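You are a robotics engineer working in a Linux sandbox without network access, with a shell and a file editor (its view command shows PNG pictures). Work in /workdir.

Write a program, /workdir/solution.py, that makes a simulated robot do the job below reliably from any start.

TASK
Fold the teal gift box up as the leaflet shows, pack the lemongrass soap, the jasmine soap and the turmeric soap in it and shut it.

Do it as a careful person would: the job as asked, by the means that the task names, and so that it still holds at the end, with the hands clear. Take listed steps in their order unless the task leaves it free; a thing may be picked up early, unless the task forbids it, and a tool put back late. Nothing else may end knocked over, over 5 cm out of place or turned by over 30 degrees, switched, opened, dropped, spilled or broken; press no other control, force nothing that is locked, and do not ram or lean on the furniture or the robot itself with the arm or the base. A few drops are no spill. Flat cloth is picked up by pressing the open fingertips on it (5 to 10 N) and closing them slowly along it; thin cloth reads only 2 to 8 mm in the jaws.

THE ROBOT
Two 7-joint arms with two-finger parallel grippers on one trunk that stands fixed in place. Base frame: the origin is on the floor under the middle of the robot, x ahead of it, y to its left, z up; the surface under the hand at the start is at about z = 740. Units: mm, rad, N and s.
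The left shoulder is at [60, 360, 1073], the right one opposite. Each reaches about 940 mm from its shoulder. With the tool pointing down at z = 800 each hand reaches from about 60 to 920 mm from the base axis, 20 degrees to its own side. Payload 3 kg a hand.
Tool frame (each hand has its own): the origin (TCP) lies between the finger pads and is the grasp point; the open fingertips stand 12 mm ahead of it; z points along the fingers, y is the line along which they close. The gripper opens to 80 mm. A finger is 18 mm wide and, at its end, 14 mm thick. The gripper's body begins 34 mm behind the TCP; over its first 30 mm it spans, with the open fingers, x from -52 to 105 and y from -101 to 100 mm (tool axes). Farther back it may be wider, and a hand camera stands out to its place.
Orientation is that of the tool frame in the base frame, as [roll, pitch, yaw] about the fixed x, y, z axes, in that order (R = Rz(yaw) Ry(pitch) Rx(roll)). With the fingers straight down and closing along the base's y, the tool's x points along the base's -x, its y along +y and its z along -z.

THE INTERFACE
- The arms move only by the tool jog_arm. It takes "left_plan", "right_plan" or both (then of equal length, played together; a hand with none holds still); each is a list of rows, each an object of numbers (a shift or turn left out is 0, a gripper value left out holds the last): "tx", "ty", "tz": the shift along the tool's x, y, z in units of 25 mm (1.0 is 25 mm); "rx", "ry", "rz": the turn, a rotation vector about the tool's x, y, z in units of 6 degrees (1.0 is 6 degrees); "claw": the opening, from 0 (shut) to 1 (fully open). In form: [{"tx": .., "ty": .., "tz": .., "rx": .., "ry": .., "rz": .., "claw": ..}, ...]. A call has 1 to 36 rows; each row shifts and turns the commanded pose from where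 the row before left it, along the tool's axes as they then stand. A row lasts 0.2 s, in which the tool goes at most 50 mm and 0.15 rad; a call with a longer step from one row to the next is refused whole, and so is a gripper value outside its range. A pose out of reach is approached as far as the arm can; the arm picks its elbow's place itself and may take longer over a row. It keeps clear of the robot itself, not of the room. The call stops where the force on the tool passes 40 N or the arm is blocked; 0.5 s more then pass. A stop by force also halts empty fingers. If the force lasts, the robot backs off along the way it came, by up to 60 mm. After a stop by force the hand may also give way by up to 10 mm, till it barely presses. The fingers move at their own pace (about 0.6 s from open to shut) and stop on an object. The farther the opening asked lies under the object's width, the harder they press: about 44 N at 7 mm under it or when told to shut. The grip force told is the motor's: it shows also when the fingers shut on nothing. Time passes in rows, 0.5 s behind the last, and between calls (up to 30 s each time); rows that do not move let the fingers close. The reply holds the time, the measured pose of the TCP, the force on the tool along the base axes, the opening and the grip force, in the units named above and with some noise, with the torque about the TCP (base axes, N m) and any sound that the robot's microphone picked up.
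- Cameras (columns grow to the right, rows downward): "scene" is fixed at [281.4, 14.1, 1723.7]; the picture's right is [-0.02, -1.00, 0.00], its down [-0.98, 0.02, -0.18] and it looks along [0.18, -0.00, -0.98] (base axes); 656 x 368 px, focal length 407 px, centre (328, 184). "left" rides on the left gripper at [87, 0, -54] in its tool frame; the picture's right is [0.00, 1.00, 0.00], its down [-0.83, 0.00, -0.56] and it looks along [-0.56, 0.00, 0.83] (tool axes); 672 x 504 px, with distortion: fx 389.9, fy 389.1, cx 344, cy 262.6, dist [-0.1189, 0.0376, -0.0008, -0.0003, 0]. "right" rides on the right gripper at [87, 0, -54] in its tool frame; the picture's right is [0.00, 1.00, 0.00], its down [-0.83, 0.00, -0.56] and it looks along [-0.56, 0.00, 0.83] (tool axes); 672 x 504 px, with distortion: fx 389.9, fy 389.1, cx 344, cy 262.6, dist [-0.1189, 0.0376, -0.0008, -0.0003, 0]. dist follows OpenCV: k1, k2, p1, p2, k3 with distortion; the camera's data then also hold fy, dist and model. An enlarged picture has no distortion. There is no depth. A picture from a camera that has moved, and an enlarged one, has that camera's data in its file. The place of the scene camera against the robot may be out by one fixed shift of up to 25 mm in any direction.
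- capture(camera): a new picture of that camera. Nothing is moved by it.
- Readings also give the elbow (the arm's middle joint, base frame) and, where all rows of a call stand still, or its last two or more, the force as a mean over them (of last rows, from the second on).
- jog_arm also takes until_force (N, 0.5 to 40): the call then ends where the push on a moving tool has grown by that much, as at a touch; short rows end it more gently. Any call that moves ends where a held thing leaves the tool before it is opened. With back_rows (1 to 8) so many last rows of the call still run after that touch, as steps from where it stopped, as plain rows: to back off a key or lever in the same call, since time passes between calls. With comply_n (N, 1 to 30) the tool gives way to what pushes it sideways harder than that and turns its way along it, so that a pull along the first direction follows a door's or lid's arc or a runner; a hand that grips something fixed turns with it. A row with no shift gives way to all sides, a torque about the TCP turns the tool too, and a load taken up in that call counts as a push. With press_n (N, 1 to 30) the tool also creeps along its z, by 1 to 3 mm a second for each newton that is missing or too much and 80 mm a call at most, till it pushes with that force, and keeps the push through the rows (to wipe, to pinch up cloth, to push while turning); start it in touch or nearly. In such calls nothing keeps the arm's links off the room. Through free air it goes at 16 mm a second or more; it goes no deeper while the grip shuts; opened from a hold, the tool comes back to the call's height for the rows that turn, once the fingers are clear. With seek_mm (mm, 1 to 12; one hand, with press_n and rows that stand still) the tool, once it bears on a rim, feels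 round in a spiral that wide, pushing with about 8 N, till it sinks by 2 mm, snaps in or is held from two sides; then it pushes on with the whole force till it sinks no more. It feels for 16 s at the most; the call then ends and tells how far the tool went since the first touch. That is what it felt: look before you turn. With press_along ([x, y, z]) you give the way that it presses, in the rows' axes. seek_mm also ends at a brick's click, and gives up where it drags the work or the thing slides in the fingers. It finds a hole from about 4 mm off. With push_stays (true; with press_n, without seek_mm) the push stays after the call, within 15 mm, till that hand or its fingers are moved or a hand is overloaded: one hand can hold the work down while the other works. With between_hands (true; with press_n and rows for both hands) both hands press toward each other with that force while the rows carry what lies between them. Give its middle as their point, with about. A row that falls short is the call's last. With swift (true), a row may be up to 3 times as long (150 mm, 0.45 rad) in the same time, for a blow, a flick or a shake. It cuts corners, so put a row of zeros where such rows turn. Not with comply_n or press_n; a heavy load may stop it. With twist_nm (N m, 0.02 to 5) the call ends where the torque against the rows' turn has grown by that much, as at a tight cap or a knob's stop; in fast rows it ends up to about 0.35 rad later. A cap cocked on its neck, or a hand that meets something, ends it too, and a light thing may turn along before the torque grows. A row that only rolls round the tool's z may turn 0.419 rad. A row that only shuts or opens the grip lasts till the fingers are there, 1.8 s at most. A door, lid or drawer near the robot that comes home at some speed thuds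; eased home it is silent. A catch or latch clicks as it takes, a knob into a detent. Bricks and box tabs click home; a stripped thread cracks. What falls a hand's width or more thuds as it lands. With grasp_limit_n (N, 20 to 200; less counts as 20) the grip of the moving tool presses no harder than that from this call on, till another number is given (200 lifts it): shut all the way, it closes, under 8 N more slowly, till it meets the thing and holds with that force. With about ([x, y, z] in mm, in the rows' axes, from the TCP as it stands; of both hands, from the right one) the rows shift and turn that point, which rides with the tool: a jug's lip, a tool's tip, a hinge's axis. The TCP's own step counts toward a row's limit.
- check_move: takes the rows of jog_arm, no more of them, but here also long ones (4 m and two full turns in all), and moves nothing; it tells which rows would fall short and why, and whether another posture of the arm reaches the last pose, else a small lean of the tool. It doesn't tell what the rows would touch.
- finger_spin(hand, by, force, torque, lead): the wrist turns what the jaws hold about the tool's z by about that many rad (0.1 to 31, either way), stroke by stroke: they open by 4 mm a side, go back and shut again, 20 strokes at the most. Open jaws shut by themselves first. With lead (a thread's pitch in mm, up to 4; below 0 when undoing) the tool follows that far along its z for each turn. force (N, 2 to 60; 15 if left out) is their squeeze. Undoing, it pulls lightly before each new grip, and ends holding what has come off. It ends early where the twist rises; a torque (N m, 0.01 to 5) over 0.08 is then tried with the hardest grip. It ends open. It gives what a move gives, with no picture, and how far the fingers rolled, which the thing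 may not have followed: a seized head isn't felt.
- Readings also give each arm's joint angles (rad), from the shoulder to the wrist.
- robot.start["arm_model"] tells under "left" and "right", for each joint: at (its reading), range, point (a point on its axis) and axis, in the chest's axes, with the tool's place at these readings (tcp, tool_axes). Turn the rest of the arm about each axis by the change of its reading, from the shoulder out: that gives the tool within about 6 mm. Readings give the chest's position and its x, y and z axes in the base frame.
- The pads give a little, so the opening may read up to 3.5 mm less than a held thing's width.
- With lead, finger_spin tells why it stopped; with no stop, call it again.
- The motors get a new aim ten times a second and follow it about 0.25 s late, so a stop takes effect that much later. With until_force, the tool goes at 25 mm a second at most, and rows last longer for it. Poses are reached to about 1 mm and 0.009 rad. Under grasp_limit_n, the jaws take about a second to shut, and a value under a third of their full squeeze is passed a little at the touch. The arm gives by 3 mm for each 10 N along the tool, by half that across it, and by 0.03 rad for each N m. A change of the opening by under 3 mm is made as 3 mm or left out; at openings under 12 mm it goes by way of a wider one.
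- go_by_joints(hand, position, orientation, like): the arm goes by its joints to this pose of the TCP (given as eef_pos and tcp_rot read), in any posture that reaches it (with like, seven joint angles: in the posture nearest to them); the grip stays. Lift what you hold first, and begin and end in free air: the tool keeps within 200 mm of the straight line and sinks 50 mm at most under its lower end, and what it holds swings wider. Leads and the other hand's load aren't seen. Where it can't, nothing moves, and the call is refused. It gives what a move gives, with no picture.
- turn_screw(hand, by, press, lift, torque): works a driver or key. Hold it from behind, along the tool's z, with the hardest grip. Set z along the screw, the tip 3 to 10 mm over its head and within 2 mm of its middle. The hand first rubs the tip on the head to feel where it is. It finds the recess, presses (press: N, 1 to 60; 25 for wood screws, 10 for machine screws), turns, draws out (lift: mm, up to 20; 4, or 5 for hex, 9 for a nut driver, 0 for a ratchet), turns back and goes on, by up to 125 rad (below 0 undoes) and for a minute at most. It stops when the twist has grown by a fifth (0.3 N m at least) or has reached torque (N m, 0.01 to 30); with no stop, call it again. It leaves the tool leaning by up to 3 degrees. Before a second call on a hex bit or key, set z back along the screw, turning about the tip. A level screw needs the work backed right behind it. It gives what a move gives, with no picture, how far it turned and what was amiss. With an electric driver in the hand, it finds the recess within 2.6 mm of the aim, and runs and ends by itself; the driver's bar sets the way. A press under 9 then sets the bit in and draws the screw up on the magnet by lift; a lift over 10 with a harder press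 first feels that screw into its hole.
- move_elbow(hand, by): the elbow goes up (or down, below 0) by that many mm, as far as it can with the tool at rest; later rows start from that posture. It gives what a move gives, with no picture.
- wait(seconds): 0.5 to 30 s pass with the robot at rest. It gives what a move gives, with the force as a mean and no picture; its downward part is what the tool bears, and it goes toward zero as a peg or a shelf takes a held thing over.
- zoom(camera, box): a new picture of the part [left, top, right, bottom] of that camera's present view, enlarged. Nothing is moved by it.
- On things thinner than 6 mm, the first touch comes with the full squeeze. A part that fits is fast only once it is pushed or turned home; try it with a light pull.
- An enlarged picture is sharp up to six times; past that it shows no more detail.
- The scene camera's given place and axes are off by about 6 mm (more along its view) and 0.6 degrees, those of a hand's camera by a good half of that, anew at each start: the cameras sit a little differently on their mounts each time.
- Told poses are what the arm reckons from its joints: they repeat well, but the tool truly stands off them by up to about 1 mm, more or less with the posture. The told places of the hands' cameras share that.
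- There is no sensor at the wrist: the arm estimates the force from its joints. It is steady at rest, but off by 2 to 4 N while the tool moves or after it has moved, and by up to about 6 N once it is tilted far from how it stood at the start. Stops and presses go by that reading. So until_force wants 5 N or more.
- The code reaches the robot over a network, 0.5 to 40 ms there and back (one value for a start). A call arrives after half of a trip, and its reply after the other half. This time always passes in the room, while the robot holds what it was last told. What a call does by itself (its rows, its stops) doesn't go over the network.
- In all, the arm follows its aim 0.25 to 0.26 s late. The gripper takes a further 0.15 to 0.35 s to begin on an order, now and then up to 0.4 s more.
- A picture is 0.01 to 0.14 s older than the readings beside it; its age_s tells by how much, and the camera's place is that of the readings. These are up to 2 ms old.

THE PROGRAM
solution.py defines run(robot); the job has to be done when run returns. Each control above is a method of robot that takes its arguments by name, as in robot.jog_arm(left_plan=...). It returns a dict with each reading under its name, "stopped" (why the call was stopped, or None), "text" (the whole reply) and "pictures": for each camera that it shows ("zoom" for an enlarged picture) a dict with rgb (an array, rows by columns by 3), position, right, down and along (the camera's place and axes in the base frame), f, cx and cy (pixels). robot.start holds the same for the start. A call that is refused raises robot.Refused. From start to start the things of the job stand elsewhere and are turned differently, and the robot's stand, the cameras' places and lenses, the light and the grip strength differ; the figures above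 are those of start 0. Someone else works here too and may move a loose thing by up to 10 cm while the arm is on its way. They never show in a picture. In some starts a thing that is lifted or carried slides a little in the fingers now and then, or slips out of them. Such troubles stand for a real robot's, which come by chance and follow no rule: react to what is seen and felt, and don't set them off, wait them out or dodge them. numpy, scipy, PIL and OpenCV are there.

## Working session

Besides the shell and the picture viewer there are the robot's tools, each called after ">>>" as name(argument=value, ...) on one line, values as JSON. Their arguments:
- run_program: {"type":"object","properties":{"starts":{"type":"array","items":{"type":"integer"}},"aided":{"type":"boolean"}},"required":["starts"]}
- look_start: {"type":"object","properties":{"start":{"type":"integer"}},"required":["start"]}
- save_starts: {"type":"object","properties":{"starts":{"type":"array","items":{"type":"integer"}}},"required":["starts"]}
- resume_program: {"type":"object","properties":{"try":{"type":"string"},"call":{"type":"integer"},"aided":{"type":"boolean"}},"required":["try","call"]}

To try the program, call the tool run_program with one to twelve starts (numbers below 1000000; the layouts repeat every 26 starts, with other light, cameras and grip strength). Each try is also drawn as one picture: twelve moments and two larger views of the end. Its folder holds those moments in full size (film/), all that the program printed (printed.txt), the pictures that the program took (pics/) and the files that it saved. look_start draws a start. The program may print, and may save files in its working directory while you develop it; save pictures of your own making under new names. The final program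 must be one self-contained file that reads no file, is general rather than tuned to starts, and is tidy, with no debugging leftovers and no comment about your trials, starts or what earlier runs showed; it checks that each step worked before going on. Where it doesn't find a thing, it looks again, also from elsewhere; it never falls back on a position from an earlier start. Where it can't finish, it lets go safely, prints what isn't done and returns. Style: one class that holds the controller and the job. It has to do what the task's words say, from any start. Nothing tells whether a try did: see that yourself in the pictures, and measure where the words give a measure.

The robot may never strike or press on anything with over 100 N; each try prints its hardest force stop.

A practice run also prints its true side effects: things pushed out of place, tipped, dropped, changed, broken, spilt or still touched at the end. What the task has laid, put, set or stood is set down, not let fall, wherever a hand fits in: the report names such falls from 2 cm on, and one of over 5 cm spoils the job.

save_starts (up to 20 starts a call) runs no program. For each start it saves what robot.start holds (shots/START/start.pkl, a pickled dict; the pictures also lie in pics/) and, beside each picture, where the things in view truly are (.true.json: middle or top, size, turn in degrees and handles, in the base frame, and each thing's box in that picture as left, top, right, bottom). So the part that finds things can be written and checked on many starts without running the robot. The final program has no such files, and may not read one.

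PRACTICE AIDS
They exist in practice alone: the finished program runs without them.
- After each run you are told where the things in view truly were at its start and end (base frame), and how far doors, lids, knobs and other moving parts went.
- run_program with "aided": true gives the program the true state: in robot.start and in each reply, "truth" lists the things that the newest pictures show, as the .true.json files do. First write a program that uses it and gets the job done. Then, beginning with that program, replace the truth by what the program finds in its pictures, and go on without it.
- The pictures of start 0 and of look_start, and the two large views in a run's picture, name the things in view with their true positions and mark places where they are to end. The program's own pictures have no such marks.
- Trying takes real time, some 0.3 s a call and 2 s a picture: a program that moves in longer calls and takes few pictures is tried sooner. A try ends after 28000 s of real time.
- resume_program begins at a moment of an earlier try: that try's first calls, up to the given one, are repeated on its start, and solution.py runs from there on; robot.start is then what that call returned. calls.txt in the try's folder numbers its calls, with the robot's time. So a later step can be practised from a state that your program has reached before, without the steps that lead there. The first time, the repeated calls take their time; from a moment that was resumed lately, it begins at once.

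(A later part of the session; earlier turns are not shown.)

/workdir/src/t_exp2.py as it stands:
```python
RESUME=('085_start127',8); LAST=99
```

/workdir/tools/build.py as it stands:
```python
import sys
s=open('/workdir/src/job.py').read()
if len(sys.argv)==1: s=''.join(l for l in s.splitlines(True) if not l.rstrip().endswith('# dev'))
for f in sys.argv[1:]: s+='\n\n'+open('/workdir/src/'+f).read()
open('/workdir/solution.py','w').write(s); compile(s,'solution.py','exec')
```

>>> resume_program(try="085_start127", call=239, aided=true)

```text
start 127: the program ran to its end; ended at 1078 s after 241 calls; force stops 0; side effects: none; picture: runs/094_start127/film.png
truly, at the start (base frame, mm): teal gift box middle [389.0, -9.0, 741.0], turned -99.0 degrees; lemongrass soap middle [386.0, 365.0, 752.0], turned -115.0 degrees; teal gift box inside top [391.0, -9.0, 743.0], turned -99.0 degrees; jasmine soap middle [497.0, 265.0, 752.0], turned 127.0 degrees; turmeric soap middle [468.0, -222.0, 752.0], turned -11.0 degrees; leaflet middle [737.0, -106.0, 873.0], turned -100.0 degrees; teal gift box right lid wing middle [531.0, -138.0, 741.0], turned to 0.0 degrees (shut 90.0, open 0.0); teal gift box lid flap middle [616.0, -44.0, 741.0], turned to 0.0 degrees (shut 90.0, open 0.0); teal gift box lid middle [545.0, -33.0, 741.0], turned to -0.0 degrees (shut 90.0, open 0.0); teal gift box right back ear middle [451.0, -136.0, 741.0], turned to 0.0 degrees (shut 90.0, open 0.0); teal gift box back wall middle [470.0, -21.0, 741.0], turned to -0.0 degrees (shut 90.0, open 0.0); teal gift box right side middle [372.0, -124.0, 741.0], turned to 0.0 degrees (shut 90.0, open 0.0); teal gift box left back ear middle [487.0, 93.0, 741.0], turned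 to 0.0 degrees (shut 90.0, open 0.0); teal gift box left side middle [407.0, 106.0, 741.0], turned to 0.0 degrees (shut 90.0, open 0.0); teal gift box left lid wing middle [564.0, 72.0, 741.0], turned to 0.0 degrees (shut 90.0, open 0.0); teal gift box left front ear middle [326.0, 118.0, 741.0], turned to 0.0 degrees (shut 90.0, open 0.0)
truly, at the end (base frame, mm): teal gift box middle [346.0, 0.0, 741.0], turned -94.0 degrees; teal gift box inside top [348.0, 0.0, 743.0], turned -94.0 degrees; teal gift box left lid wing middle [357.0, 90.0, 765.0], turned to 93.7 degrees (shut 90.0, open 0.0); teal gift box right lid wing middle [345.0, -91.0, 765.0], turned to 93.5 degrees (shut 90.0, open 0.0); teal gift box left side middle [352.0, 96.0, 761.0], turned to 89.3 degrees (shut 90.0, open 0.0); teal gift box right side middle [340.0, -97.0, 761.0], turned to 89.5 degrees (shut 90.0, open 0.0); teal gift box lid middle [353.0, -1.0, 779.0], turned to 94.4 degrees (shut 90.0, open 0.0); teal gift box back wall middle [408.0, -4.0, 761.0], turned to 86.8 degrees (shut 90.0, open 0.0); teal gift box wall top middle [287.0, 4.0, 781.0], turned to 84.9 degrees (shut 90.0, open 0.0); teal gift box lid flap middle [296.0, 3.0, 763.0], turned to 84.9 degrees (shut 90.0, open 0.0); teal gift box inner wall middle [291.0, 3.0, 762.0], turned to 94.0 degrees (shut 90.0, open 0.0); teal gift box front wall middle [284.0, 4.0, 761.0], turned to 89.2 degrees (shut 90.0, open 0.0); leaflet middle [737.0, -106.0, 873.0], turned -100.0 degrees
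truly, parts that move: teal gift box right lid wing turns from 90 (shut) to 0 (open) degrees: 0 at the start, 0 to 158.9 on the way, 93.5 at the end; teal gift box lid flap turns from 90 (shut) to 0 (open) degrees: 0 at the start, 0 to 102.2 on the way, 84.9 at the end; teal gift box lid turns from 90 (shut) to 0 (open) degrees: -0 at the start, -0.4 to 94.5 on the way, 94.4 at the end; teal gift box right back ear turns from 90 (shut) to 0 (open) degrees: 0 at the start, 0 to 90.1 on the way, 89.2 at the end; teal gift box back wall turns from 90 (shut) to 0 (open) degrees: -0 at the start, -0 to 90.7 on the way, 86.8 at the end; teal gift box right side turns from 90 (shut) to 0 (open) degrees: 0 at the start, 0 to 89.6 on the way, 89.5 at the end; teal gift box left back ear turns from 90 (shut) to 0 (open) degrees: 0 at the start, 0 to 90.1 on the way, 89.2 at the end; teal gift box left side turns from 90 (shut) to 0 (open) degrees: 0 at the start, 0 to 89.3 on the way, 89.3 at the end
The box is folded, packed and shut.
480 calls RW94 FL85 LID94 RBE89 BW87 RS90 LBE89 LS89 LW94 LFE90 FW89 WT85 IW94 RFE90
```

```bash
cd /workdir && ls runs | tail -5 && grep -n "===\|STOP\|LET GO\|read \|CLUTTER\|REFUSED" runs/094_start127/log.txt | cut -c1-200; cat runs/094_start127/printed.txt
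```

```text
090_start127
091_start127
092_start127
093_start127
094_start127
1:=== 8 fold the back wall (call 239)
26:   read TILT 45/None BW 45/44.1
28:=== 9 fold the left wing (call 265)
50:   read LW 96/94.8
52:=== 10 fold the right wing (call 288)
74:   read RW 93/94.5
76:=== 11 fold the flap (call 311)
93:   read FL 54/54.3
95:=== 12 stand the box on its floor (call 329)
118:   read TILT 0/None BW 42/43.1
120:=== 13 pack the lemongrass soap (call 353)
150:=== 14 pack the jasmine soap (call 382)
181:=== 15 pack the turmeric soap (call 411)
213:=== 16 shut the lid (call 440)
252:   read BW 88/86.8 LID 96/94.4 FL 88/84.9
254:=== end
The box is folded, packed and shut.
480 calls RW94 FL85 LID94 RBE89 BW87 RS90 LBE89 LS89 LW94 LFE90 FW89 WT85 IW94 RFE90
```

View /workdir/runs/094_start127/film.png

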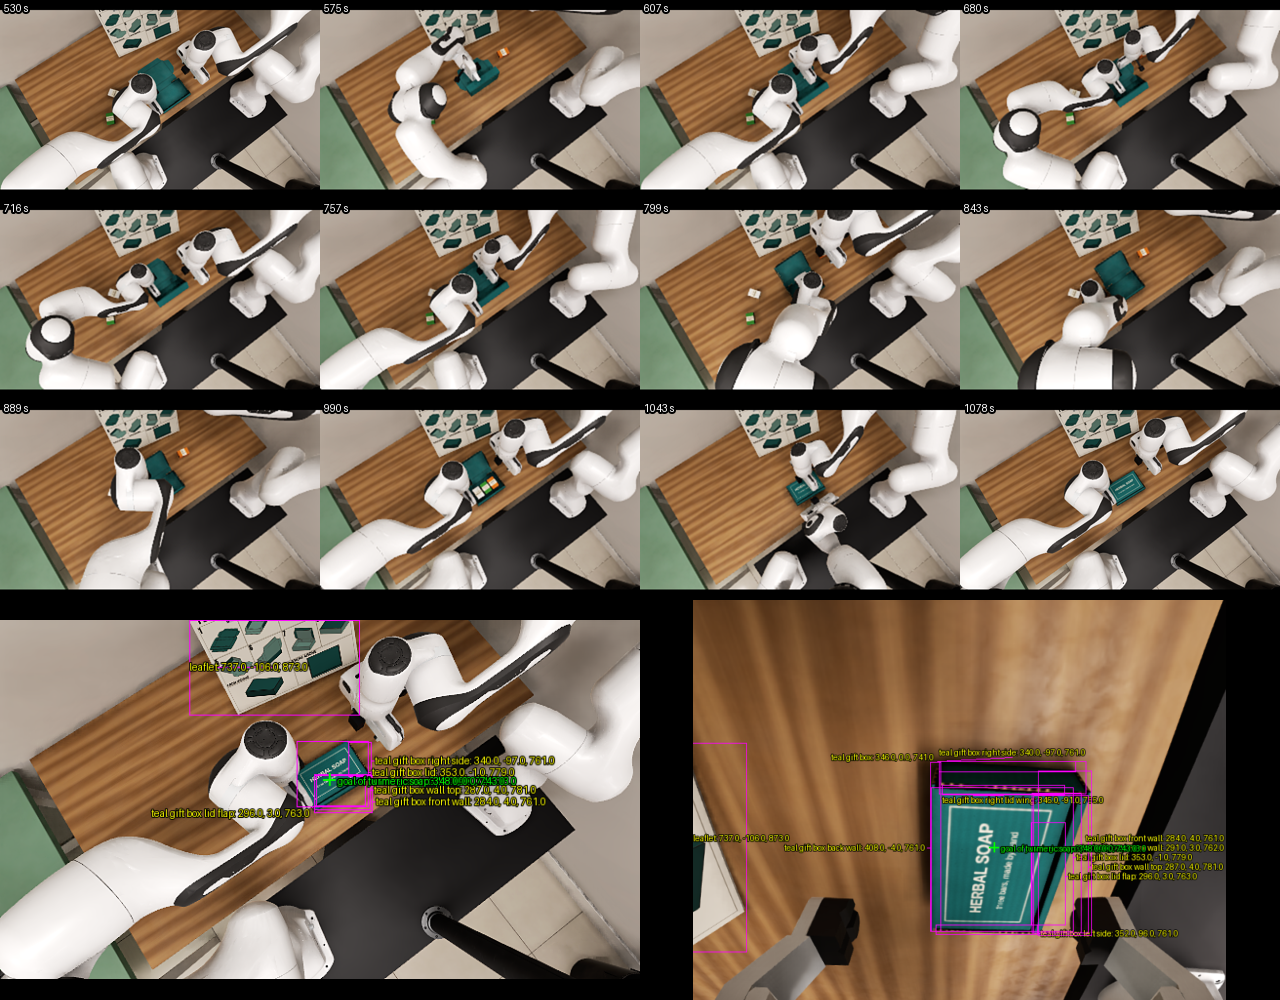

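```bash
cd /workdir && echo "RESUME=('085_start129',8); LAST=99" > src/t_exp2.py && ./py tools/build.py t_log.py t_exp2.py && cp src/job.py src/job_094.py
```

```text
(no output)
```

>>> resume_program(try="085_start129", call=253, aided=true)

```text
start 129: the program ran to its end; ended at 1069 s after 235 calls; force stops 0; side effects: none; picture: runs/095_start129/film.png
truly, at the start (base frame, mm): teal gift box middle [573.0, -23.0, 741.0], turned -99.0 degrees; lemongrass soap middle [693.0, 177.0, 752.0], turned 128.0 degrees; teal gift box inside top [574.0, -23.0, 743.0], turned -99.0 degrees; jasmine soap middle [658.0, 277.0, 752.0], turned 98.0 degrees; turmeric soap middle [687.0, -366.0, 752.0], turned 80.0 degrees; teal gift box right back ear middle [634.0, -150.0, 741.0], turned to 0.0 degrees (shut 90.0, open 0.0); teal gift box right lid wing middle [714.0, -153.0, 741.0], turned to 0.0 degrees (shut 90.0, open 0.0); teal gift box right side middle [555.0, -138.0, 741.0], turned to 0.0 degrees (shut 90.0, open 0.0); teal gift box right front ear middle [473.0, -125.0, 741.0], turned to 0.0 degrees (shut 90.0, open 0.0); teal gift box back wall middle [653.0, -36.0, 741.0], turned to -0.0 degrees (shut 90.0, open 0.0); teal gift box lid middle [728.0, -47.0, 741.0], turned to -0.0 degrees (shut 90.0, open 0.0); teal gift box lid flap middle [799.0, -58.0, 741.0], turned to 0.0 degrees (shut 90.0, open 0.0); teal gift box left front ear middle [509.0, 104.0, 741.0], turned to 0.0 degrees (shut 90.0, open 0.0); teal gift box left side middle [591.0, 92.0, 741.0], turned to 0.0 degrees (shut 90.0, open 0.0); teal gift box front wall middle [492.0, -10.0, 741.0], turned to -0.0 degrees (shut 90.0, open 0.0); teal gift box wall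 top middle [470.0, -7.0, 741.0], turned to -0.0 degrees (shut 90.0, open 0.0)
truly, at the end (base frame, mm): teal gift box middle [508.0, 1.0, 741.0], turned -92.0 degrees; teal gift box inside top [509.0, 1.0, 743.0], turned -92.0 degrees; teal gift box left lid wing middle [516.0, 93.0, 764.0], turned to 92.5 degrees (shut 90.0, open 0.0); teal gift box right lid wing middle [510.0, -90.0, 764.0], turned to 92.8 degrees (shut 90.0, open 0.0); teal gift box left side middle [511.0, 98.0, 761.0], turned to 89.4 degrees (shut 90.0, open 0.0); teal gift box right side middle [505.0, -95.0, 761.0], turned to 89.4 degrees (shut 90.0, open 0.0); teal gift box left back ear middle [569.0, 74.0, 761.0], turned to 89.4 degrees (shut 90.0, open 0.0); teal gift box lid middle [515.0, 1.0, 779.0], turned to 94.8 degrees (shut 90.0, open 0.0); teal gift box back wall middle [570.0, -1.0, 761.0], turned to 86.9 degrees (shut 90.0, open 0.0); teal gift box wall top middle [449.0, 3.0, 781.0], turned to 81.6 degrees (shut 90.0, open 0.0); teal gift box lid flap middle [458.0, 3.0, 762.0], turned to 84.5 degrees (shut 90.0, open 0.0); teal gift box inner wall middle [453.0, 3.0, 762.0], turned to 97.2 degrees (shut 90.0, open 0.0); teal gift box front wall middle [446.0, 3.0, 761.0], turned to 89.3 degrees (shut 90.0, open 0.0)
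truly, parts that move: teal gift box right back ear turns from 90 (shut) to 0 (open) degrees: 0 at the start, -27.9 to 146.1 on the way, 89.4 at the end; teal gift box right lid wing turns from 90 (shut) to 0 (open) degrees: 0 at the start, 0 to 158 on the way, 92.8 at the end; teal gift box right side turns from 90 (shut) to 0 (open) degrees: 0 at the start, 0 to 146.3 on the way, 89.4 at the end; teal gift box right front ear turns from 90 (shut) to 0 (open) degrees: 0 at the start, -27.9 to 145.6 on the way, 89.5 at the end; teal gift box back wall turns from 90 (shut) to 0 (open) degrees: -0 at the start, -0 to 90.7 on the way, 86.9 at the end; teal gift box lid turns from 90 (shut) to 0 (open) degrees: -0 at the start, -0.1 to 94.8 on the way, 94.8 at the end; teal gift box lid flap turns from 90 (shut) to 0 (open) degrees: 0 at the start, 0 to 102.4 on the way, 84.5 at the end; teal gift box left front ear turns from 90 (shut) to 0 (open) degrees: 0 at the start, -25.8 to 145.6 on the way, 89.5 at the end
The box is folded, packed and shut.
488 calls RBE89 RW93 RS89 RFE90 BW87 LID95 FL84 LFE90 LS89 FW89 WT82 LBE89 LW92 IW97
```

```bash
cd /workdir && cut -c1-200 runs/095_start129/log.txt | sed -n 1,130p
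```

```text
=== 8 fold the back wall (call 253)
254 544s stand_back:308<carry_tray:950 R[29.8 -124.3 270.1]a-90 F[-0 1 -2] w80/0 s44y497 err[0.4 -0.8 0.1] RBE86 RS89 RFE90 LFE90 LS89 FW89 WT83 LBE86 IW95
255 548s set_elbow:289<stand_back:310 L[30.4 125.5 180.0]a90 F[1 -0 -0] w80/0 s43y489 R[29.9 -124.5 270.1]a-90 F[1 1 -2] w80/0 s-0y330 err[0.4 -0.8 0.1] 
256 550s stand_back:311<carry_tray:950 R[276.0 -259.7 400.2]a-90 F[-1 1 -1] w80/0 s-4y301 err[0.4 -0.8 0.1] 
257 552s rise:234<set_elbow:277 L[30.1 125.2 270.2]a90 F[1 0 0] w80/0 s44y498 err[0.4 -0.8 0.1] 
258 556s set_elbow:289<carry_tray:951 L[30.0 125.3 270.4]a90 F[0 -0 0] w80/0 s-1y327 R[276.1 -259.3 399.7]a-90 F[1 1 -2] w80/0 s-4y300 err[0.4 -0.8 0.1] 
259 557s approach:239<carry_tray:952 L[-58.5 52.3 189.9]a90 F[0 -0 1] w26/0 s-1y319 err[0.4 -0.8 0.1] 
260 559s approach:244<carry_tray:952 L[-58.1 53.6 83.6]a90 F[0 -0 0] w26/0 s4y275 err[0.4 -0.8 0.1] 
   fit [261, 262] True [(146, 146), (123, 124)] [480.5 1.5 -0.4] err[-0.1 0.3 -0.1] sp[0.8 0.4] RFE90/90
263 563s carry_tray:954<fold_back:1178 L[-58.7 20.5 21.8]a90 F[-0 0 1] w17/0 s8y242 err[-0.1 0.2 -0.2] 
264 564s pinch:1019<carry_tray:955 L[-58.7 20.6 21.9]a89 F[-1 0 1] w10/30 s8y242 err[0.4 0.7 0.0] IW97
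265 569s carry_tray:961<fold_back:1178 L[86.7 21.5 122.0]a119 F[0 -1 5] w9/31 s11y290 err[-66.2 0.5 -0.3] t90 RBE89 BW89 LBE89
266 590s carry_tray:962<fold_back:1178 L[86.8 21.3 121.5]a119 F[0 0 5] w9/30 s11y290 R[292.1 -260.0 399.8]a-90 F[0 2 -3] w80/0 s-4y300 err[-66.0 1.5 -0.6] t90 
267 595s carry_tray:961<fold_back:1178 L[-14.9 21.4 95.4]a101 F[-0 -1 1] w9/31 s3y270 err[-16.2 0.4 -0.7] t41 RBE85 BW45 LBE85
268 597s carry_tray:962<fold_back:1178 L[-14.8 21.3 95.4]a101 F[-0 -1 1] w9/31 s3y270 R[292.1 -260.0 399.8]a-90 F[-1 0 -1] w80/0 s-4y300 err[-16.2 0.4 -0.7] t41 
269 600s carry_tray:963<fold_back:1178 L[25.5 53.6 142.0]a101 F[-1 -0 1] w25/0 s2y289 err[-19.4 0.1 -1.0] t45 
270 603s approach:239<stand_by:301 R[29.7 -125.0 180.4]a-90 F[1 -1 -1] w80/0 s0y314 err[-19.4 0.1 -1.0] t45 
271 604s rise:234<set_elbow:277 R[30.2 -125.3 270.0]a-90 F[-0 -0 -2] w80/0 s-0y334 err[-19.4 0.1 -1.0] t45 
272 608s set_elbow:289<stand_by:302 L[25.9 53.6 142.0]a101 F[0 -0 1] w25/0 s2y289 R[29.7 -124.7 269.9]a-90 F[0 2 -2] w80/0 s45y507 err[-19.4 0.1 -1.0] t45 
273 609s stand_by:304<settle:991 R[29.8 -124.5 179.5]a-90 F[1 0 0] w80/0 s42y492 err[-19.4 0.1 -1.0] t45 
274 612s approach:239<stand_by:301 L[30.3 126.1 179.6]a90 F[0 1 -0] w80/0 s0y314 err[-23.9 0.1 -1.0] t45 
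275 614s rise:234<set_elbow:277 L[31.2 126.1 269.8]a90 F[1 -0 -2] w80/0 s-0y335 err[-19.4 0.1 -1.0] t45 
276 618s set_elbow:289<stand_by:302 L[30.2 125.3 270.0]a90 F[1 0 -0] w80/0 s45y508 R[29.8 -124.7 179.7]a-90 F[0 1 -1] w80/0 s42y492 err[-19.4 0.1 -1.0] t45 
277 619s stand_by:304<settle:991 L[30.2 125.3 180.2]a90 F[0 -0 -0] w80/0 s42y492 err[-23.9 0.1 -1.0] t45 
   fit [278, 279] True [(229, 237), (131, 131)] [465.8 -0.9 0.7] err[-22.1 -0.8 -0.3] sp[0.5 0.1] RFE90/90
   read TILT 45/None BW 45/45.2
   fit [278, 279] True [(133, 134), (234, 241)] [464.9 -1.0 0.7] err[-22.9 -0.9 -0.3] sp[0.4 -0.2] TILT46/0 BW46/45
=== 9 fold the left wing (call 279)
280 624s approach:239<hold:1014 R[136.4 -22.5 110.2]a-89 F[-1 0 -1] w56/0 s51y422 err[-18.5 -0.9 -0.3] t45 
281 625s approach:244<hold:1014 R[136.2 -22.1 75.0]a-89 F[-1 1 -1] w56/0 s50y416 err[-14.0 -1.1 -0.2] t45 
   fit [282, 283] True [(112, 115), (216, 220)] [465.5 -0.9 0.8] err[-17.9 -0.8 -0.2] sp[0.8 -0.5] TILT46/0 BW46/45
284 630s land:251<hold:1016 R[136.3 -22.4 3.7]a-89 F[-3 -3 12] w56/0 s50y403 err[-17.9 -0.8 -0.2] t45 
285 634s approach:239<lift_edge:1035 L[179.5 142.3 75.3]a181 F[-0 1 -1] w0/24 s34y412 err[-17.9 -1.0 -0.1] t45 
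286 635s approach:244<lift_edge:1035 L[178.4 142.4 10.4]a181 F[0 0 -1] w0/24 s35y406 err[-17.9 -1.0 -0.1] t45 
287 638s land:251<lift_edge:1036 L[179.5 142.3 0.6]a181 F[-2 1 4] w0/24 s35y405 err[-17.9 -1.0 -0.1] t45 
288 640s lift_edge:1039<fold_up:1072 L[178.9 135.4 0.9]a181 F[-2 6 1] w0/24 s35y400 err[-17.9 -1.0 -0.1] t45 
289 643s lift_edge:1049<fold_up:1072 L[179.6 132.0 14.9]a181 F[1 7 -3] w0/25 s34y398 err[-18.5 -1.1 0.2] t45 LW24
290 645s fold_up:1073<fold_wing:1198 L[178.8 141.3 1.2]a181 F[0 0 -1] w0/25 s35y412 err[-18.5 -1.1 0.2] t45 LW6
291 647s approach:239<hold:1012 R[136.0 -56.4 14.8]a-89 F[1 0 -2] w56/0 s50y430 err[-13.6 -1.2 0.4] t45 
292 651s land:251<hold:1016 R[136.1 -55.9 3.6]a-89 F[-5 -3 16] w56/0 s50y426 err[-13.6 -1.2 0.4] t45 
293 657s fold_up:1076<fold_wing:1198 L[179.9 84.4 11.1]a181 F[1 -2 4] w0/24 s36y381 err[-14.4 -1.5 0.5] t45 LW157
294 666s fold_up:1077<fold_wing:1198 L[179.8 84.5 11.0]a181 F[1 -2 4] w0/24 s36y381 R[136.4 -56.0 3.6]a-89 F[-4 -3 16] w56/0 s50y426 err[-14.4 -1.5 0.5] t45 
295 668s fold_up:1078<fold_wing:1198 L[178.9 130.1 59.1]a181 F[0 0 -1] w0/25 s35y412 err[-14.4 -1.5 0.5] t45 LW94
296 673s approach:239<stand_by:301 L[31.8 125.8 179.8]a90 F[0 0 -1] w80/0 s43y496 err[-18.9 -1.4 0.4] t45 
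297 676s approach:239<stand_by:301 R[28.2 -125.9 179.8]a-90 F[2 2 -2] w80/0 s42y493 err[-18.5 -1.5 0.6] t45 
   fit [298, 299] True [(261, 270), (124, 124)] [465.7 -0.1 0.2] err[-22.9 -0.6 0.1] sp[0.4 -0.3] TILT45/0 BW46/45
   read LW 93/93.6
   fit [298, 299] True [(260, 270), (124, 125)] [465.7 -0.1 0.1] err[-22.9 -0.6 0.1] sp[0.4 -0.2] TILT45/0 LW93/94
=== 10 fold the right wing (call 299)
300 679s approach:239<hold:1014 L[135.2 22.5 108.8]a90 F[-0 1 -1] w56/0 s51y423 err[-18.3 -0.7 -0.0] t45 
301 680s approach:244<hold:1014 L[136.1 23.2 74.4]a90 F[0 0 0] w56/0 s51y418 err[-13.6 -0.8 0.1] t45 
   fit [302, 303] True [(136, 136), (128, 132)] [465.8 -0.2 0.2] err[-13.6 -1.0 0.1] sp[0.2 -0.3] TILT46/0 LW94/94
304 686s land:251<hold:1016 L[136.4 22.7 4.1]a90 F[-4 3 17] w56/0 s50y405 err[-13.6 -1.0 0.1] t45 
305 689s approach:239<lift_edge:1035 R[178.4 -141.9 74.3]a-180 F[-0 -0 -2] w0/24 s34y409 err[-13.6 -1.0 0.1] t45 
306 690s approach:244<lift_edge:1035 R[178.3 -142.7 10.1]a-180 F[-0 0 -1] w0/24 s33y400 err[-13.6 -1.0 0.1] t45 
307 693s land:251<lift_edge:1036 R[178.4 -142.3 0.5]a-180 F[0 -0 2] w0/24 s33y399 err[-13.6 -1.0 0.1] t45 
308 695s lift_edge:1039<fold_up:1072 R[178.5 -134.7 0.4]a-180 F[-1 -4 1] w0/24 s34y397 err[-13.6 -1.0 0.1] t45 
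309 698s lift_edge:1049<fold_up:1072 R[178.3 -127.4 17.5]a-180 F[0 1 -2] w0/24 s34y394 err[-14.1 -0.6 -0.2] t45 RW5
310 700s fold_up:1073<fold_wing:1198 R[178.5 -139.8 1.0]a-180 F[-1 -0 1] w0/24 s35y408 err[-14.1 -0.6 -0.2] t45 
311 702s approach:239<hold:1012 L[135.6 56.1 14.5]a90 F[1 0 -1] w56/0 s50y431 err[-14.1 -0.6 -0.2] t45 
312 705s land:251<hold:1016 L[135.5 57.1 3.9]a90 F[-5 3 18] w56/0 s50y428 err[-14.1 -0.6 -0.2] t45 
313 712s fold_up:1076<fold_wing:1198 R[179.3 -83.1 10.6]a-180 F[-0 0 5] w0/24 s36y378 err[-14.6 0.3 -0.4] t45 RW157
314 720s fold_up:1077<fold_wing:1198 L[135.9 57.2 3.9]a90 F[-4 3 17] w56/0 s50y428 R[179.3 -83.0 10.4]a-180 F[0 1 4] w0/24 s36y378 err[-14.6 0.3 -0.4] t45 
315 723s fold_up:1078<fold_wing:1198 R[178.2 -128.5 59.6]a-180 F[1 -0 -0] w0/25 s35y409 err[-14.6 0.3 -0.4] t45 RW94
316 728s approach:239<stand_by:301 R[29.1 -125.7 179.4]a-90 F[1 1 -2] w80/0 s42y493 err[-14.8 0.3 -0.4] t45 
317 731s approach:239<stand_by:301 L[30.9 125.8 179.6]a90 F[2 -0 -0] w80/0 s42y492 err[-23.8 0.4 -0.4] t45 
   fit [318, 319] True [(241, 247), (115, 116)] [467.1 -0.6 0.7] err[-22.5 -0.0 0.1] sp[0.5 -0.1] TILT45/0 LW94/94
   read RW 93/94.0
   fit [318, 319] True [(241, 248), (115, 115)] [467.1 -0.5 0.7] err[-22.5 0.0 0.1] sp[0.5 -0.1] TILT45/0 RW93/94
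=== 11 fold the flap (call 319)
320 734s approach:239<hold:1014 R[142.5 -51.2 108.8]a-89 F[-1 0 0] w68/0 s50y436 err[-13.5 0.0 0.1] t45 
321 735s approach:244<hold:1014 R[142.9 -50.1 73.9]a-89 F[-0 -0 1] w68/0 s50y433 err[-13.5 0.0 0.1] t45 
   fit [322, 323] True [(207, 212), (108, 118)] [467.7 -1.2 0.8] err[-17.5 -0.6 0.1] sp[1.0 -0.4] TILT45/0 RW92/94
324 741s land:251<hold:1016 R[142.7 -50.4 3.5]a-89 F[-4 -4 18] w68/0 s50y421 err[-17.5 -0.6 0.1] t45 
325 743s approach:239<lift_edge:1035 L[262.0 26.5 74.8]a91 F[1 -0 -1] w0/20 s50y341 err[-17.6 -0.6 0.2] t45 
326 744s approach:244<lift_edge:1035 L[262.3 27.1 10.3]a91 F[-1 1 -0] w0/20 s51y333 err[-17.6 -0.6 0.2] t45 
327 747s land:251<lift_edge:1036 L[262.4 26.8 0.8]a91 F[-0 1 2] w0/20 s51y331 err[-17.6 -0.6 0.2] t45 
328 749s lift_edge:1039<fold_up:1072 L[256.3 27.9 1.2]a91 F[9 -1 0] w0/20 s50y336 err[-16.6 0.0 -0.4] t45 
329 752s lift_edge:1049<fold_up:1072 L[251.1 29.4 16.0]a91 F[9 2 -2] w0/20 s50y343 err[-15.6 0.9 -1.0] t45 FL29
330 754s fold_up:1073<fold_flap:1204 L[260.7 27.2 1.1]a91 F[0 0 -0] w0/20 s51y327 err[-15.6 0.9 -1.0] t45 FL9
331 758s fold_up:1076<fold_flap:1204 L[222.1 26.6 24.6]a91 F[4 -2 4] w0/19 s50y355 err[-15.6 0.9 -1.0] t45 FL98
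332 761s fold_up:1077<fold_flap:1204 L[222.0 26.7 24.6]a91 F[3 -2 4] w0/20 s50y355 R[142.1 -49.3 3.5]a-88 F[-5 -3 21] w68/0 s50y421 err[-15.6 0.9 -1.0] t45 
333 763s fold_up:1078<fold_flap:1204 L[250.5 26.5 60.0]a91 F[-0 1 -2] w0/19 s50y341 err[-15.7 1.0 -1.3] t45 FL54
334 767s approach:239<stand_by:301 L[31.3 125.3 179.5]a90 F[0 -1 0] w80/0 s42y490 err[-15.7 1.0 -1.3] t45 
335 770s approach:239<stand_by:301 R[28.3 -126.6 179.2]a-90 F[-0 1 -1] w80/0 s41y490 err[-15.5 0.9 -1.1] t45 
   fit [336, 337] True [(225, 235), (175, 175)] [465.6 -2.9 1.8] err[-22.1 -0.7 -0.0] sp[0.6 -0.3] TILT45/0 RW93/94
   read FL 54/54.2
   fit [336, 337] True [(224, 231), (177, 177)] [465.4 -2.8 1.7] err[-22.3 -0.6 -0.0] sp[0.6 -0.1] TILT45/0 FL51/54
=== 12 stand the box on its floor (call 337)
338 773s stand_back:308<carry_tray:950 R[28.5 -125.5 269.9]a-90 F[-0 1 -0] w80/0 s44y503 err[-17.8 -0.7 -0.1] t45 
339 777s set_elbow:289<stand_back:310 L[35.8 126.5 179.2]a90 F[1 -0 -1] w80/0 s42y490 R[28.7 -124.0 270.1]a-90 F[0 1 -2] w80/0 s-0y334 err[-17.8 -0.7 -0.1] t45 
340 779s stand_back:311<carry_tray:950 R[120.4 -261.4 400.0]a-90 F[0 2 -2] w80/0 s0y339 err[-17.8 -0.7 -0.1] t45 
341 781s rise:234<set_elbow:277 L[35.6 126.6 269.9]a90 F[-0 -0 -1] w80/0 s43y501 err[-17.8 -0.7 -0.1] t45 
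342 784s set_elbow:289<carry_tray:951 L[36.0 125.9 269.8]a90 F[0 -1 -0] w80/0 s-0y333 R[120.5 -260.9 400.1]a-90 F[-0 0 -3] w80/0 s0y339 err[-17.8 -0.7 -0.1] t45 
343 786s approach:239<carry_tray:952 L[41.5 19.5 190.7]a92 F[0 -1 1] w26/0 s3y244 err[-17.8 -0.7 -0.1] t45 
344 788s approach:244<carry_tray:952 L[41.6 20.3 150.5]a92 F[-1 -1 -0] w26/0 s3y240 err[-17.8 -0.7 -0.1] t45 
   fit [345, 346] True [(50, 54), (84, 85)] [465.3 -2.3 1.8] err[-17.9 -0.2 0.0] sp[0.8 0.1] TILT45/0 RW91/94 FL52/54
347 791s carry_tray:954<set_down:1182 L[-8.3 19.9 101.3]a92 F[-0 -2 -1] w17/0 s3y237 err[-17.9 -0.2 0.0] t45 
348 793s pinch:1019<carry_tray:955 L[-8.3 19.9 101.4]a92 F[-0 -2 -0] w10/32 s3y237 err[-17.7 -0.2 -0.0] t46 
349 798s carry_tray:961<set_down:1182 L[-59.1 20.1 22.7]a90 F[1 1 -0] w10/31 s-2y207 err[1.0 -0.4 -0.1] 
350 800s carry_tray:962<set_down:1182 L[-59.0 20.2 22.7]a90 F[1 1 -0] w10/31 s-2y207 R[81.7 -259.8 399.8]a-90 F[0 1 -1] w80/0 s0y339 err[0.6 -0.6 -0.3] 
351 803s carry_tray:963<set_down:1182 L[-58.0 20.2 92.2]a90 F[-0 -0 -0] w26/0 s-1y240 err[0.6 -0.6 -0.3] WT82
352 805s approach:239<stand_by:301 R[29.4 -125.0 180.0]a-90 F[0 0 -0] w80/0 s0y304 err[0.6 -0.6 -0.3] 
353 807s rise:234<set_elbow:277 R[29.7 -125.1 270.1]a-90 F[1 1 -2] w80/0 s0y321 err[0.6 -0.6 -0.3] 
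354 810s set_elbow:289<stand_by:302 L[-58.1 20.1 91.8]a90 F[-0 -0 -2] w26/0 s-1y239 R[30.2 -124.7 270.0]a-90 F[1 1 -0] w80/0 s44y487 err[0.6 -0.6 -0.3] 
355 811s stand_by:304<settle:991 R[29.7 -124.9 179.9]a-90 F[0 0 -0] w80/0 s44y482 err[0.6 -0.6 -0.3] 
356 814s approach:239<stand_by:301 L[29.8 125.1 180.2]a90 F[0 -0 -0] w80/0 s-2y295 err[0.7 -0.7 -0.3] 
357 816s rise:234<set_elbow:277 L[29.7 125.3 270.2]a90 F[0 -1 -2] w80/0 s-0y321 err[0.7 -0.6 -0.4] 
358 820s set_elbow:289<stand_by:302 L[30.2 125.0 270.2]a90 F[-1 -1 0] w80/0 s44y487 R[29.5 -124.7 179.7]a-90 F[0 -0 -1] w80/0 s44y482 err[0.7 -0.6 -0.4] 
359 821s stand_by:304<settle:991 L[29.8 124.9 179.9]a90 F[0 0 -1] w80/0 s44y482 err[0.7 -0.7 -0.3] 
   fit [360, 361] True [(182, 186), (165, 166)] [511.1 0.0 0.3] err[-0.2 -0.6 0.0] sp[0.8 0.1] TILT0/0 FL52/54
   read TILT 0/None BW 45/44.0
   fit [360, 361] True [(182, 187), (163, 164)] [511.1 0.0 0.3] err[-0.2 -0.7 -0.0] sp[0.8 0.1] LBE81/85 TILT0/0 FL52/54
=== 13 pack the lemongrass soap (call 361)
362 826s stand_back:308<grasp:804 R[29.9 -125.9 270.0]a-90 F[-0 -0 -2] w80/0 s44y487 err[-0.3 -0.6 -0.0] 
363 829s set_elbow:289<stand_back:310 L[31.4 124.8 180.0]a90 F[1 0 -1] w80/0 s44y482 R[30.0 -125.3 270.0]a-90 F[0 1 -2] w80/0 s0y322 err[-0.3 -0.6 -0.0] 
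364 831s stand_back:311<grasp:804 R[129.4 -261.5 400.4]a-90 F[1 0 -2] w80/0 s0y329 err[-0.3 -0.6 -0.0] 
365 833s rise:234<set_elbow:277 L[32.2 125.6 270.6]a90 F[0 -0 -0] w80/0 s44y487 err[-0.3 -0.6 -0.0] 
366 836s set_elbow:289<grasp:806 L[32.0 124.8 270.0]a90 F[0 1 -1] w80/0 s0y322 R[129.2 -260.8 400.5]a-90 F[0 1 -1] w80/0 s0y329 err[-0.3 -0.6 -0.0] 
367 838s grasp:807<place_soap:1241 L[32.1 124.8 270.0]a127 F[-0 0 -0] w80/0 s0y322 err[-0.3 -0.6 -0.0] 
368 840s approach:239<grasp:808 L[281.0 278.4 129.5]a127 F[-0 -1 -1] w80/0 s-3y321 err[-0.3 -0.7 -0.0] 
369 842s approach:244<grasp:808 L[281.0 278.0 100.5]a127 F[0 0 -0] w80/0 s-3y320 err[-0.3 -0.7 -0.0] 
   soap lemongrass [370] True [791.6 280.1 37.9] err[0.6 0.1 -0.1] z12
371 843s grasp:821<place_soap:1241 L[281.7 278.9 44.8]a128 F[0 -1 -1] w80/0 s-3y319 err[-0.1 -0.8 0.1] 
372 846s grasp:822<place_soap:1241 L[281.9 278.9 12.9]a128 F[-0 0 0] w80/0 s-3y319 err[-0.1 -0.8 0.1] 
373 848s grasp:823<place_soap:1241 L[282.0 279.0 12.8]a128 F[-0 0 1] w67/32 s-3y319 err[-0.1 -0.8 0.1] 
374 851s carry:830<place_soap:1254 L[19.7 170.3 60.8]a90 F[1 0 -1] w67/30 s2y300 err[-0.3 -0.6 -0.0] 
   fit [375] True [(15, 16), (105, 110)] [510.5 -1.1 0.5] err[-0.9 -1.7 0.2] sp[0.8 0.1] LBE81/85 FL52/54
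376 854s carry:830<place_soap:1256 L[3.3 0.5 61.1]a90 F[1 0 -1] w67/31 s3y233 err[-0.9 -1.6 0.2] 
377 857s lower:835<put:841 L[2.8 0.1 15.8]a90 F[1 -1 -0] w67/31 s3y220 err[-0.9 -1.6 0.2] 
```

View /workdir/runs/095_start129/film.png

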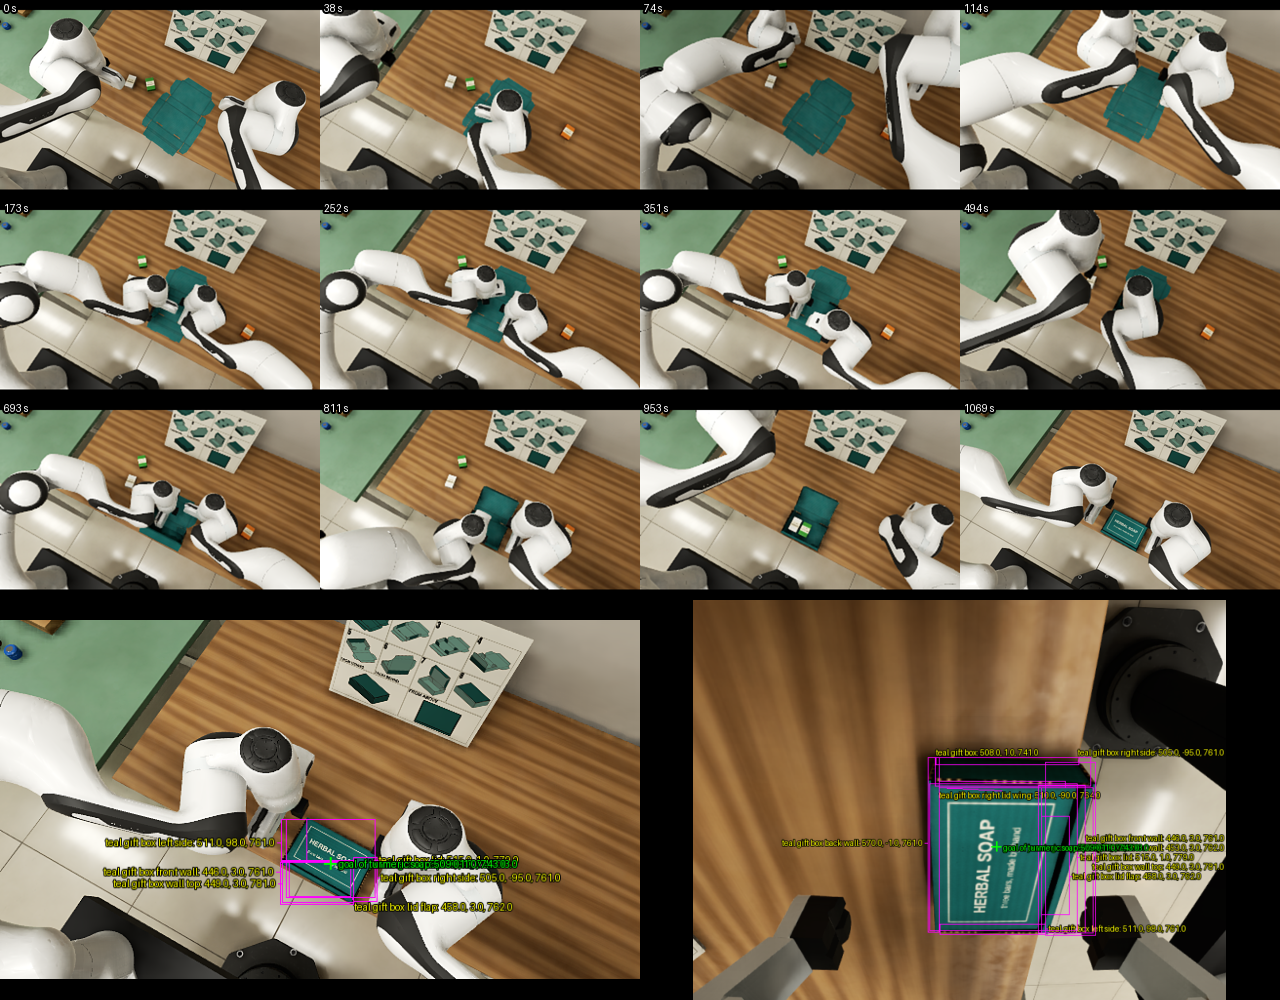

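```bash
cd /workdir && sed -n 1085,1105p src/job.py; awk 'length>124{print FILENAME": "FNR": "length}' src/job.py; grep -n "# dev" src/job.py; ./py - <<'E'
import ast,re
s=open('src/job.py').read()
t=ast.parse(s)
names=[n.name for n in ast.walk(t) if isinstance(n,ast.FunctionDef)]
for n in set(names):
    if len(re.findall(r'\b'+n+r'\b',s))<2: print('unused',n)
for n in re.findall(r'^([A-Z_]+) =',s,re.M):
    if len(re.findall(r'\b'+n+r'\b',s))<2: print('unused const',n)
for n in set(re.findall(r'self\.(\w+)',s)):
    if len(re.findall(r'\b'+n+r'\b',s))<2: print('once',n)
E
./py -m pyflakes src/job.py 2>&1 | head; ./py tools/build.py t_log.py t_opt.py; cat tools/lay.py | head -20
```

```text
    def fold_ear(self, hand, end):
        """Pinch an ear and swing it round its crease into the box."""
        sign, way, final = SIDE[hand], 1 if end == "back" else -1, self.bend["ear"]

        def at(angle, z=21, pace=8, claw=None):
            u, v = (58.2, 96.5) + 40 * ray(-angle)
            return self.to(way * u, sign * v, z, sign * (90 + way * (90 - angle)), pace=pace, claw=claw)

        first = max(0, self.angle[f"{hand} {end} ear"])
        self.hold(OTHER[hand], 0, -sign * 64, 50, 18)
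        self.approach(hand, at(first, claw=36), height=80)
        self.pinch(hand, f"{hand} {end} ear")
        self.go(hand, *map(at, np.arange(first + 7.5, final, 7.5)), at(final), STILL, STILL)
        self.pause(6)
        self.go(hand, *map(at, np.arange(final - 7.5, 87, -7.5)), at(87), {"claw": 30}, at(87, 60, 12))

    def front_step(self, out, z, pace=6, gap=0):
        """A step that puts the back of the right hand's farther finger so far out from the front wall's crease."""
        return self.to(-61.5 - out - FINGER - gap / 2, -58, z, -90, pace=pace, claw=gap)

src/job.py: 876: 125
563:        self.agreement = [(close[group].sum(), group.sum()) for group in (lengthwise, ~lengthwise)]  # dev
731:        self.share = share  # dev
unused __init__
python3.13: No module named pyflakes
import json,glob,numpy as np
P=json.load(open('/workdir/tools/poses.json'))
def truth(k):
    T={}
    for f in glob.glob(f'/workdir/shots/{k%26}/pics/*.true.json'):
        d=json.load(open(f))
        for t in (d if isinstance(d,list) else d.get('things',d.get('truth'))): T[t['name']]=t
    return T
if __name__=='__main__':
    for k in range(26):
        T=truth(k); p=P[str(k)] if isinstance(P,dict) else P[k]
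        print(k,np.round(p).astype(int).tolist(),[(n[:3],*np.round(t['centre'][:2]).astype(int).tolist(),round(t['yaw'])) for n,t in sorted(T.items()) if 'soap' in n or 'leaf' in n])
```

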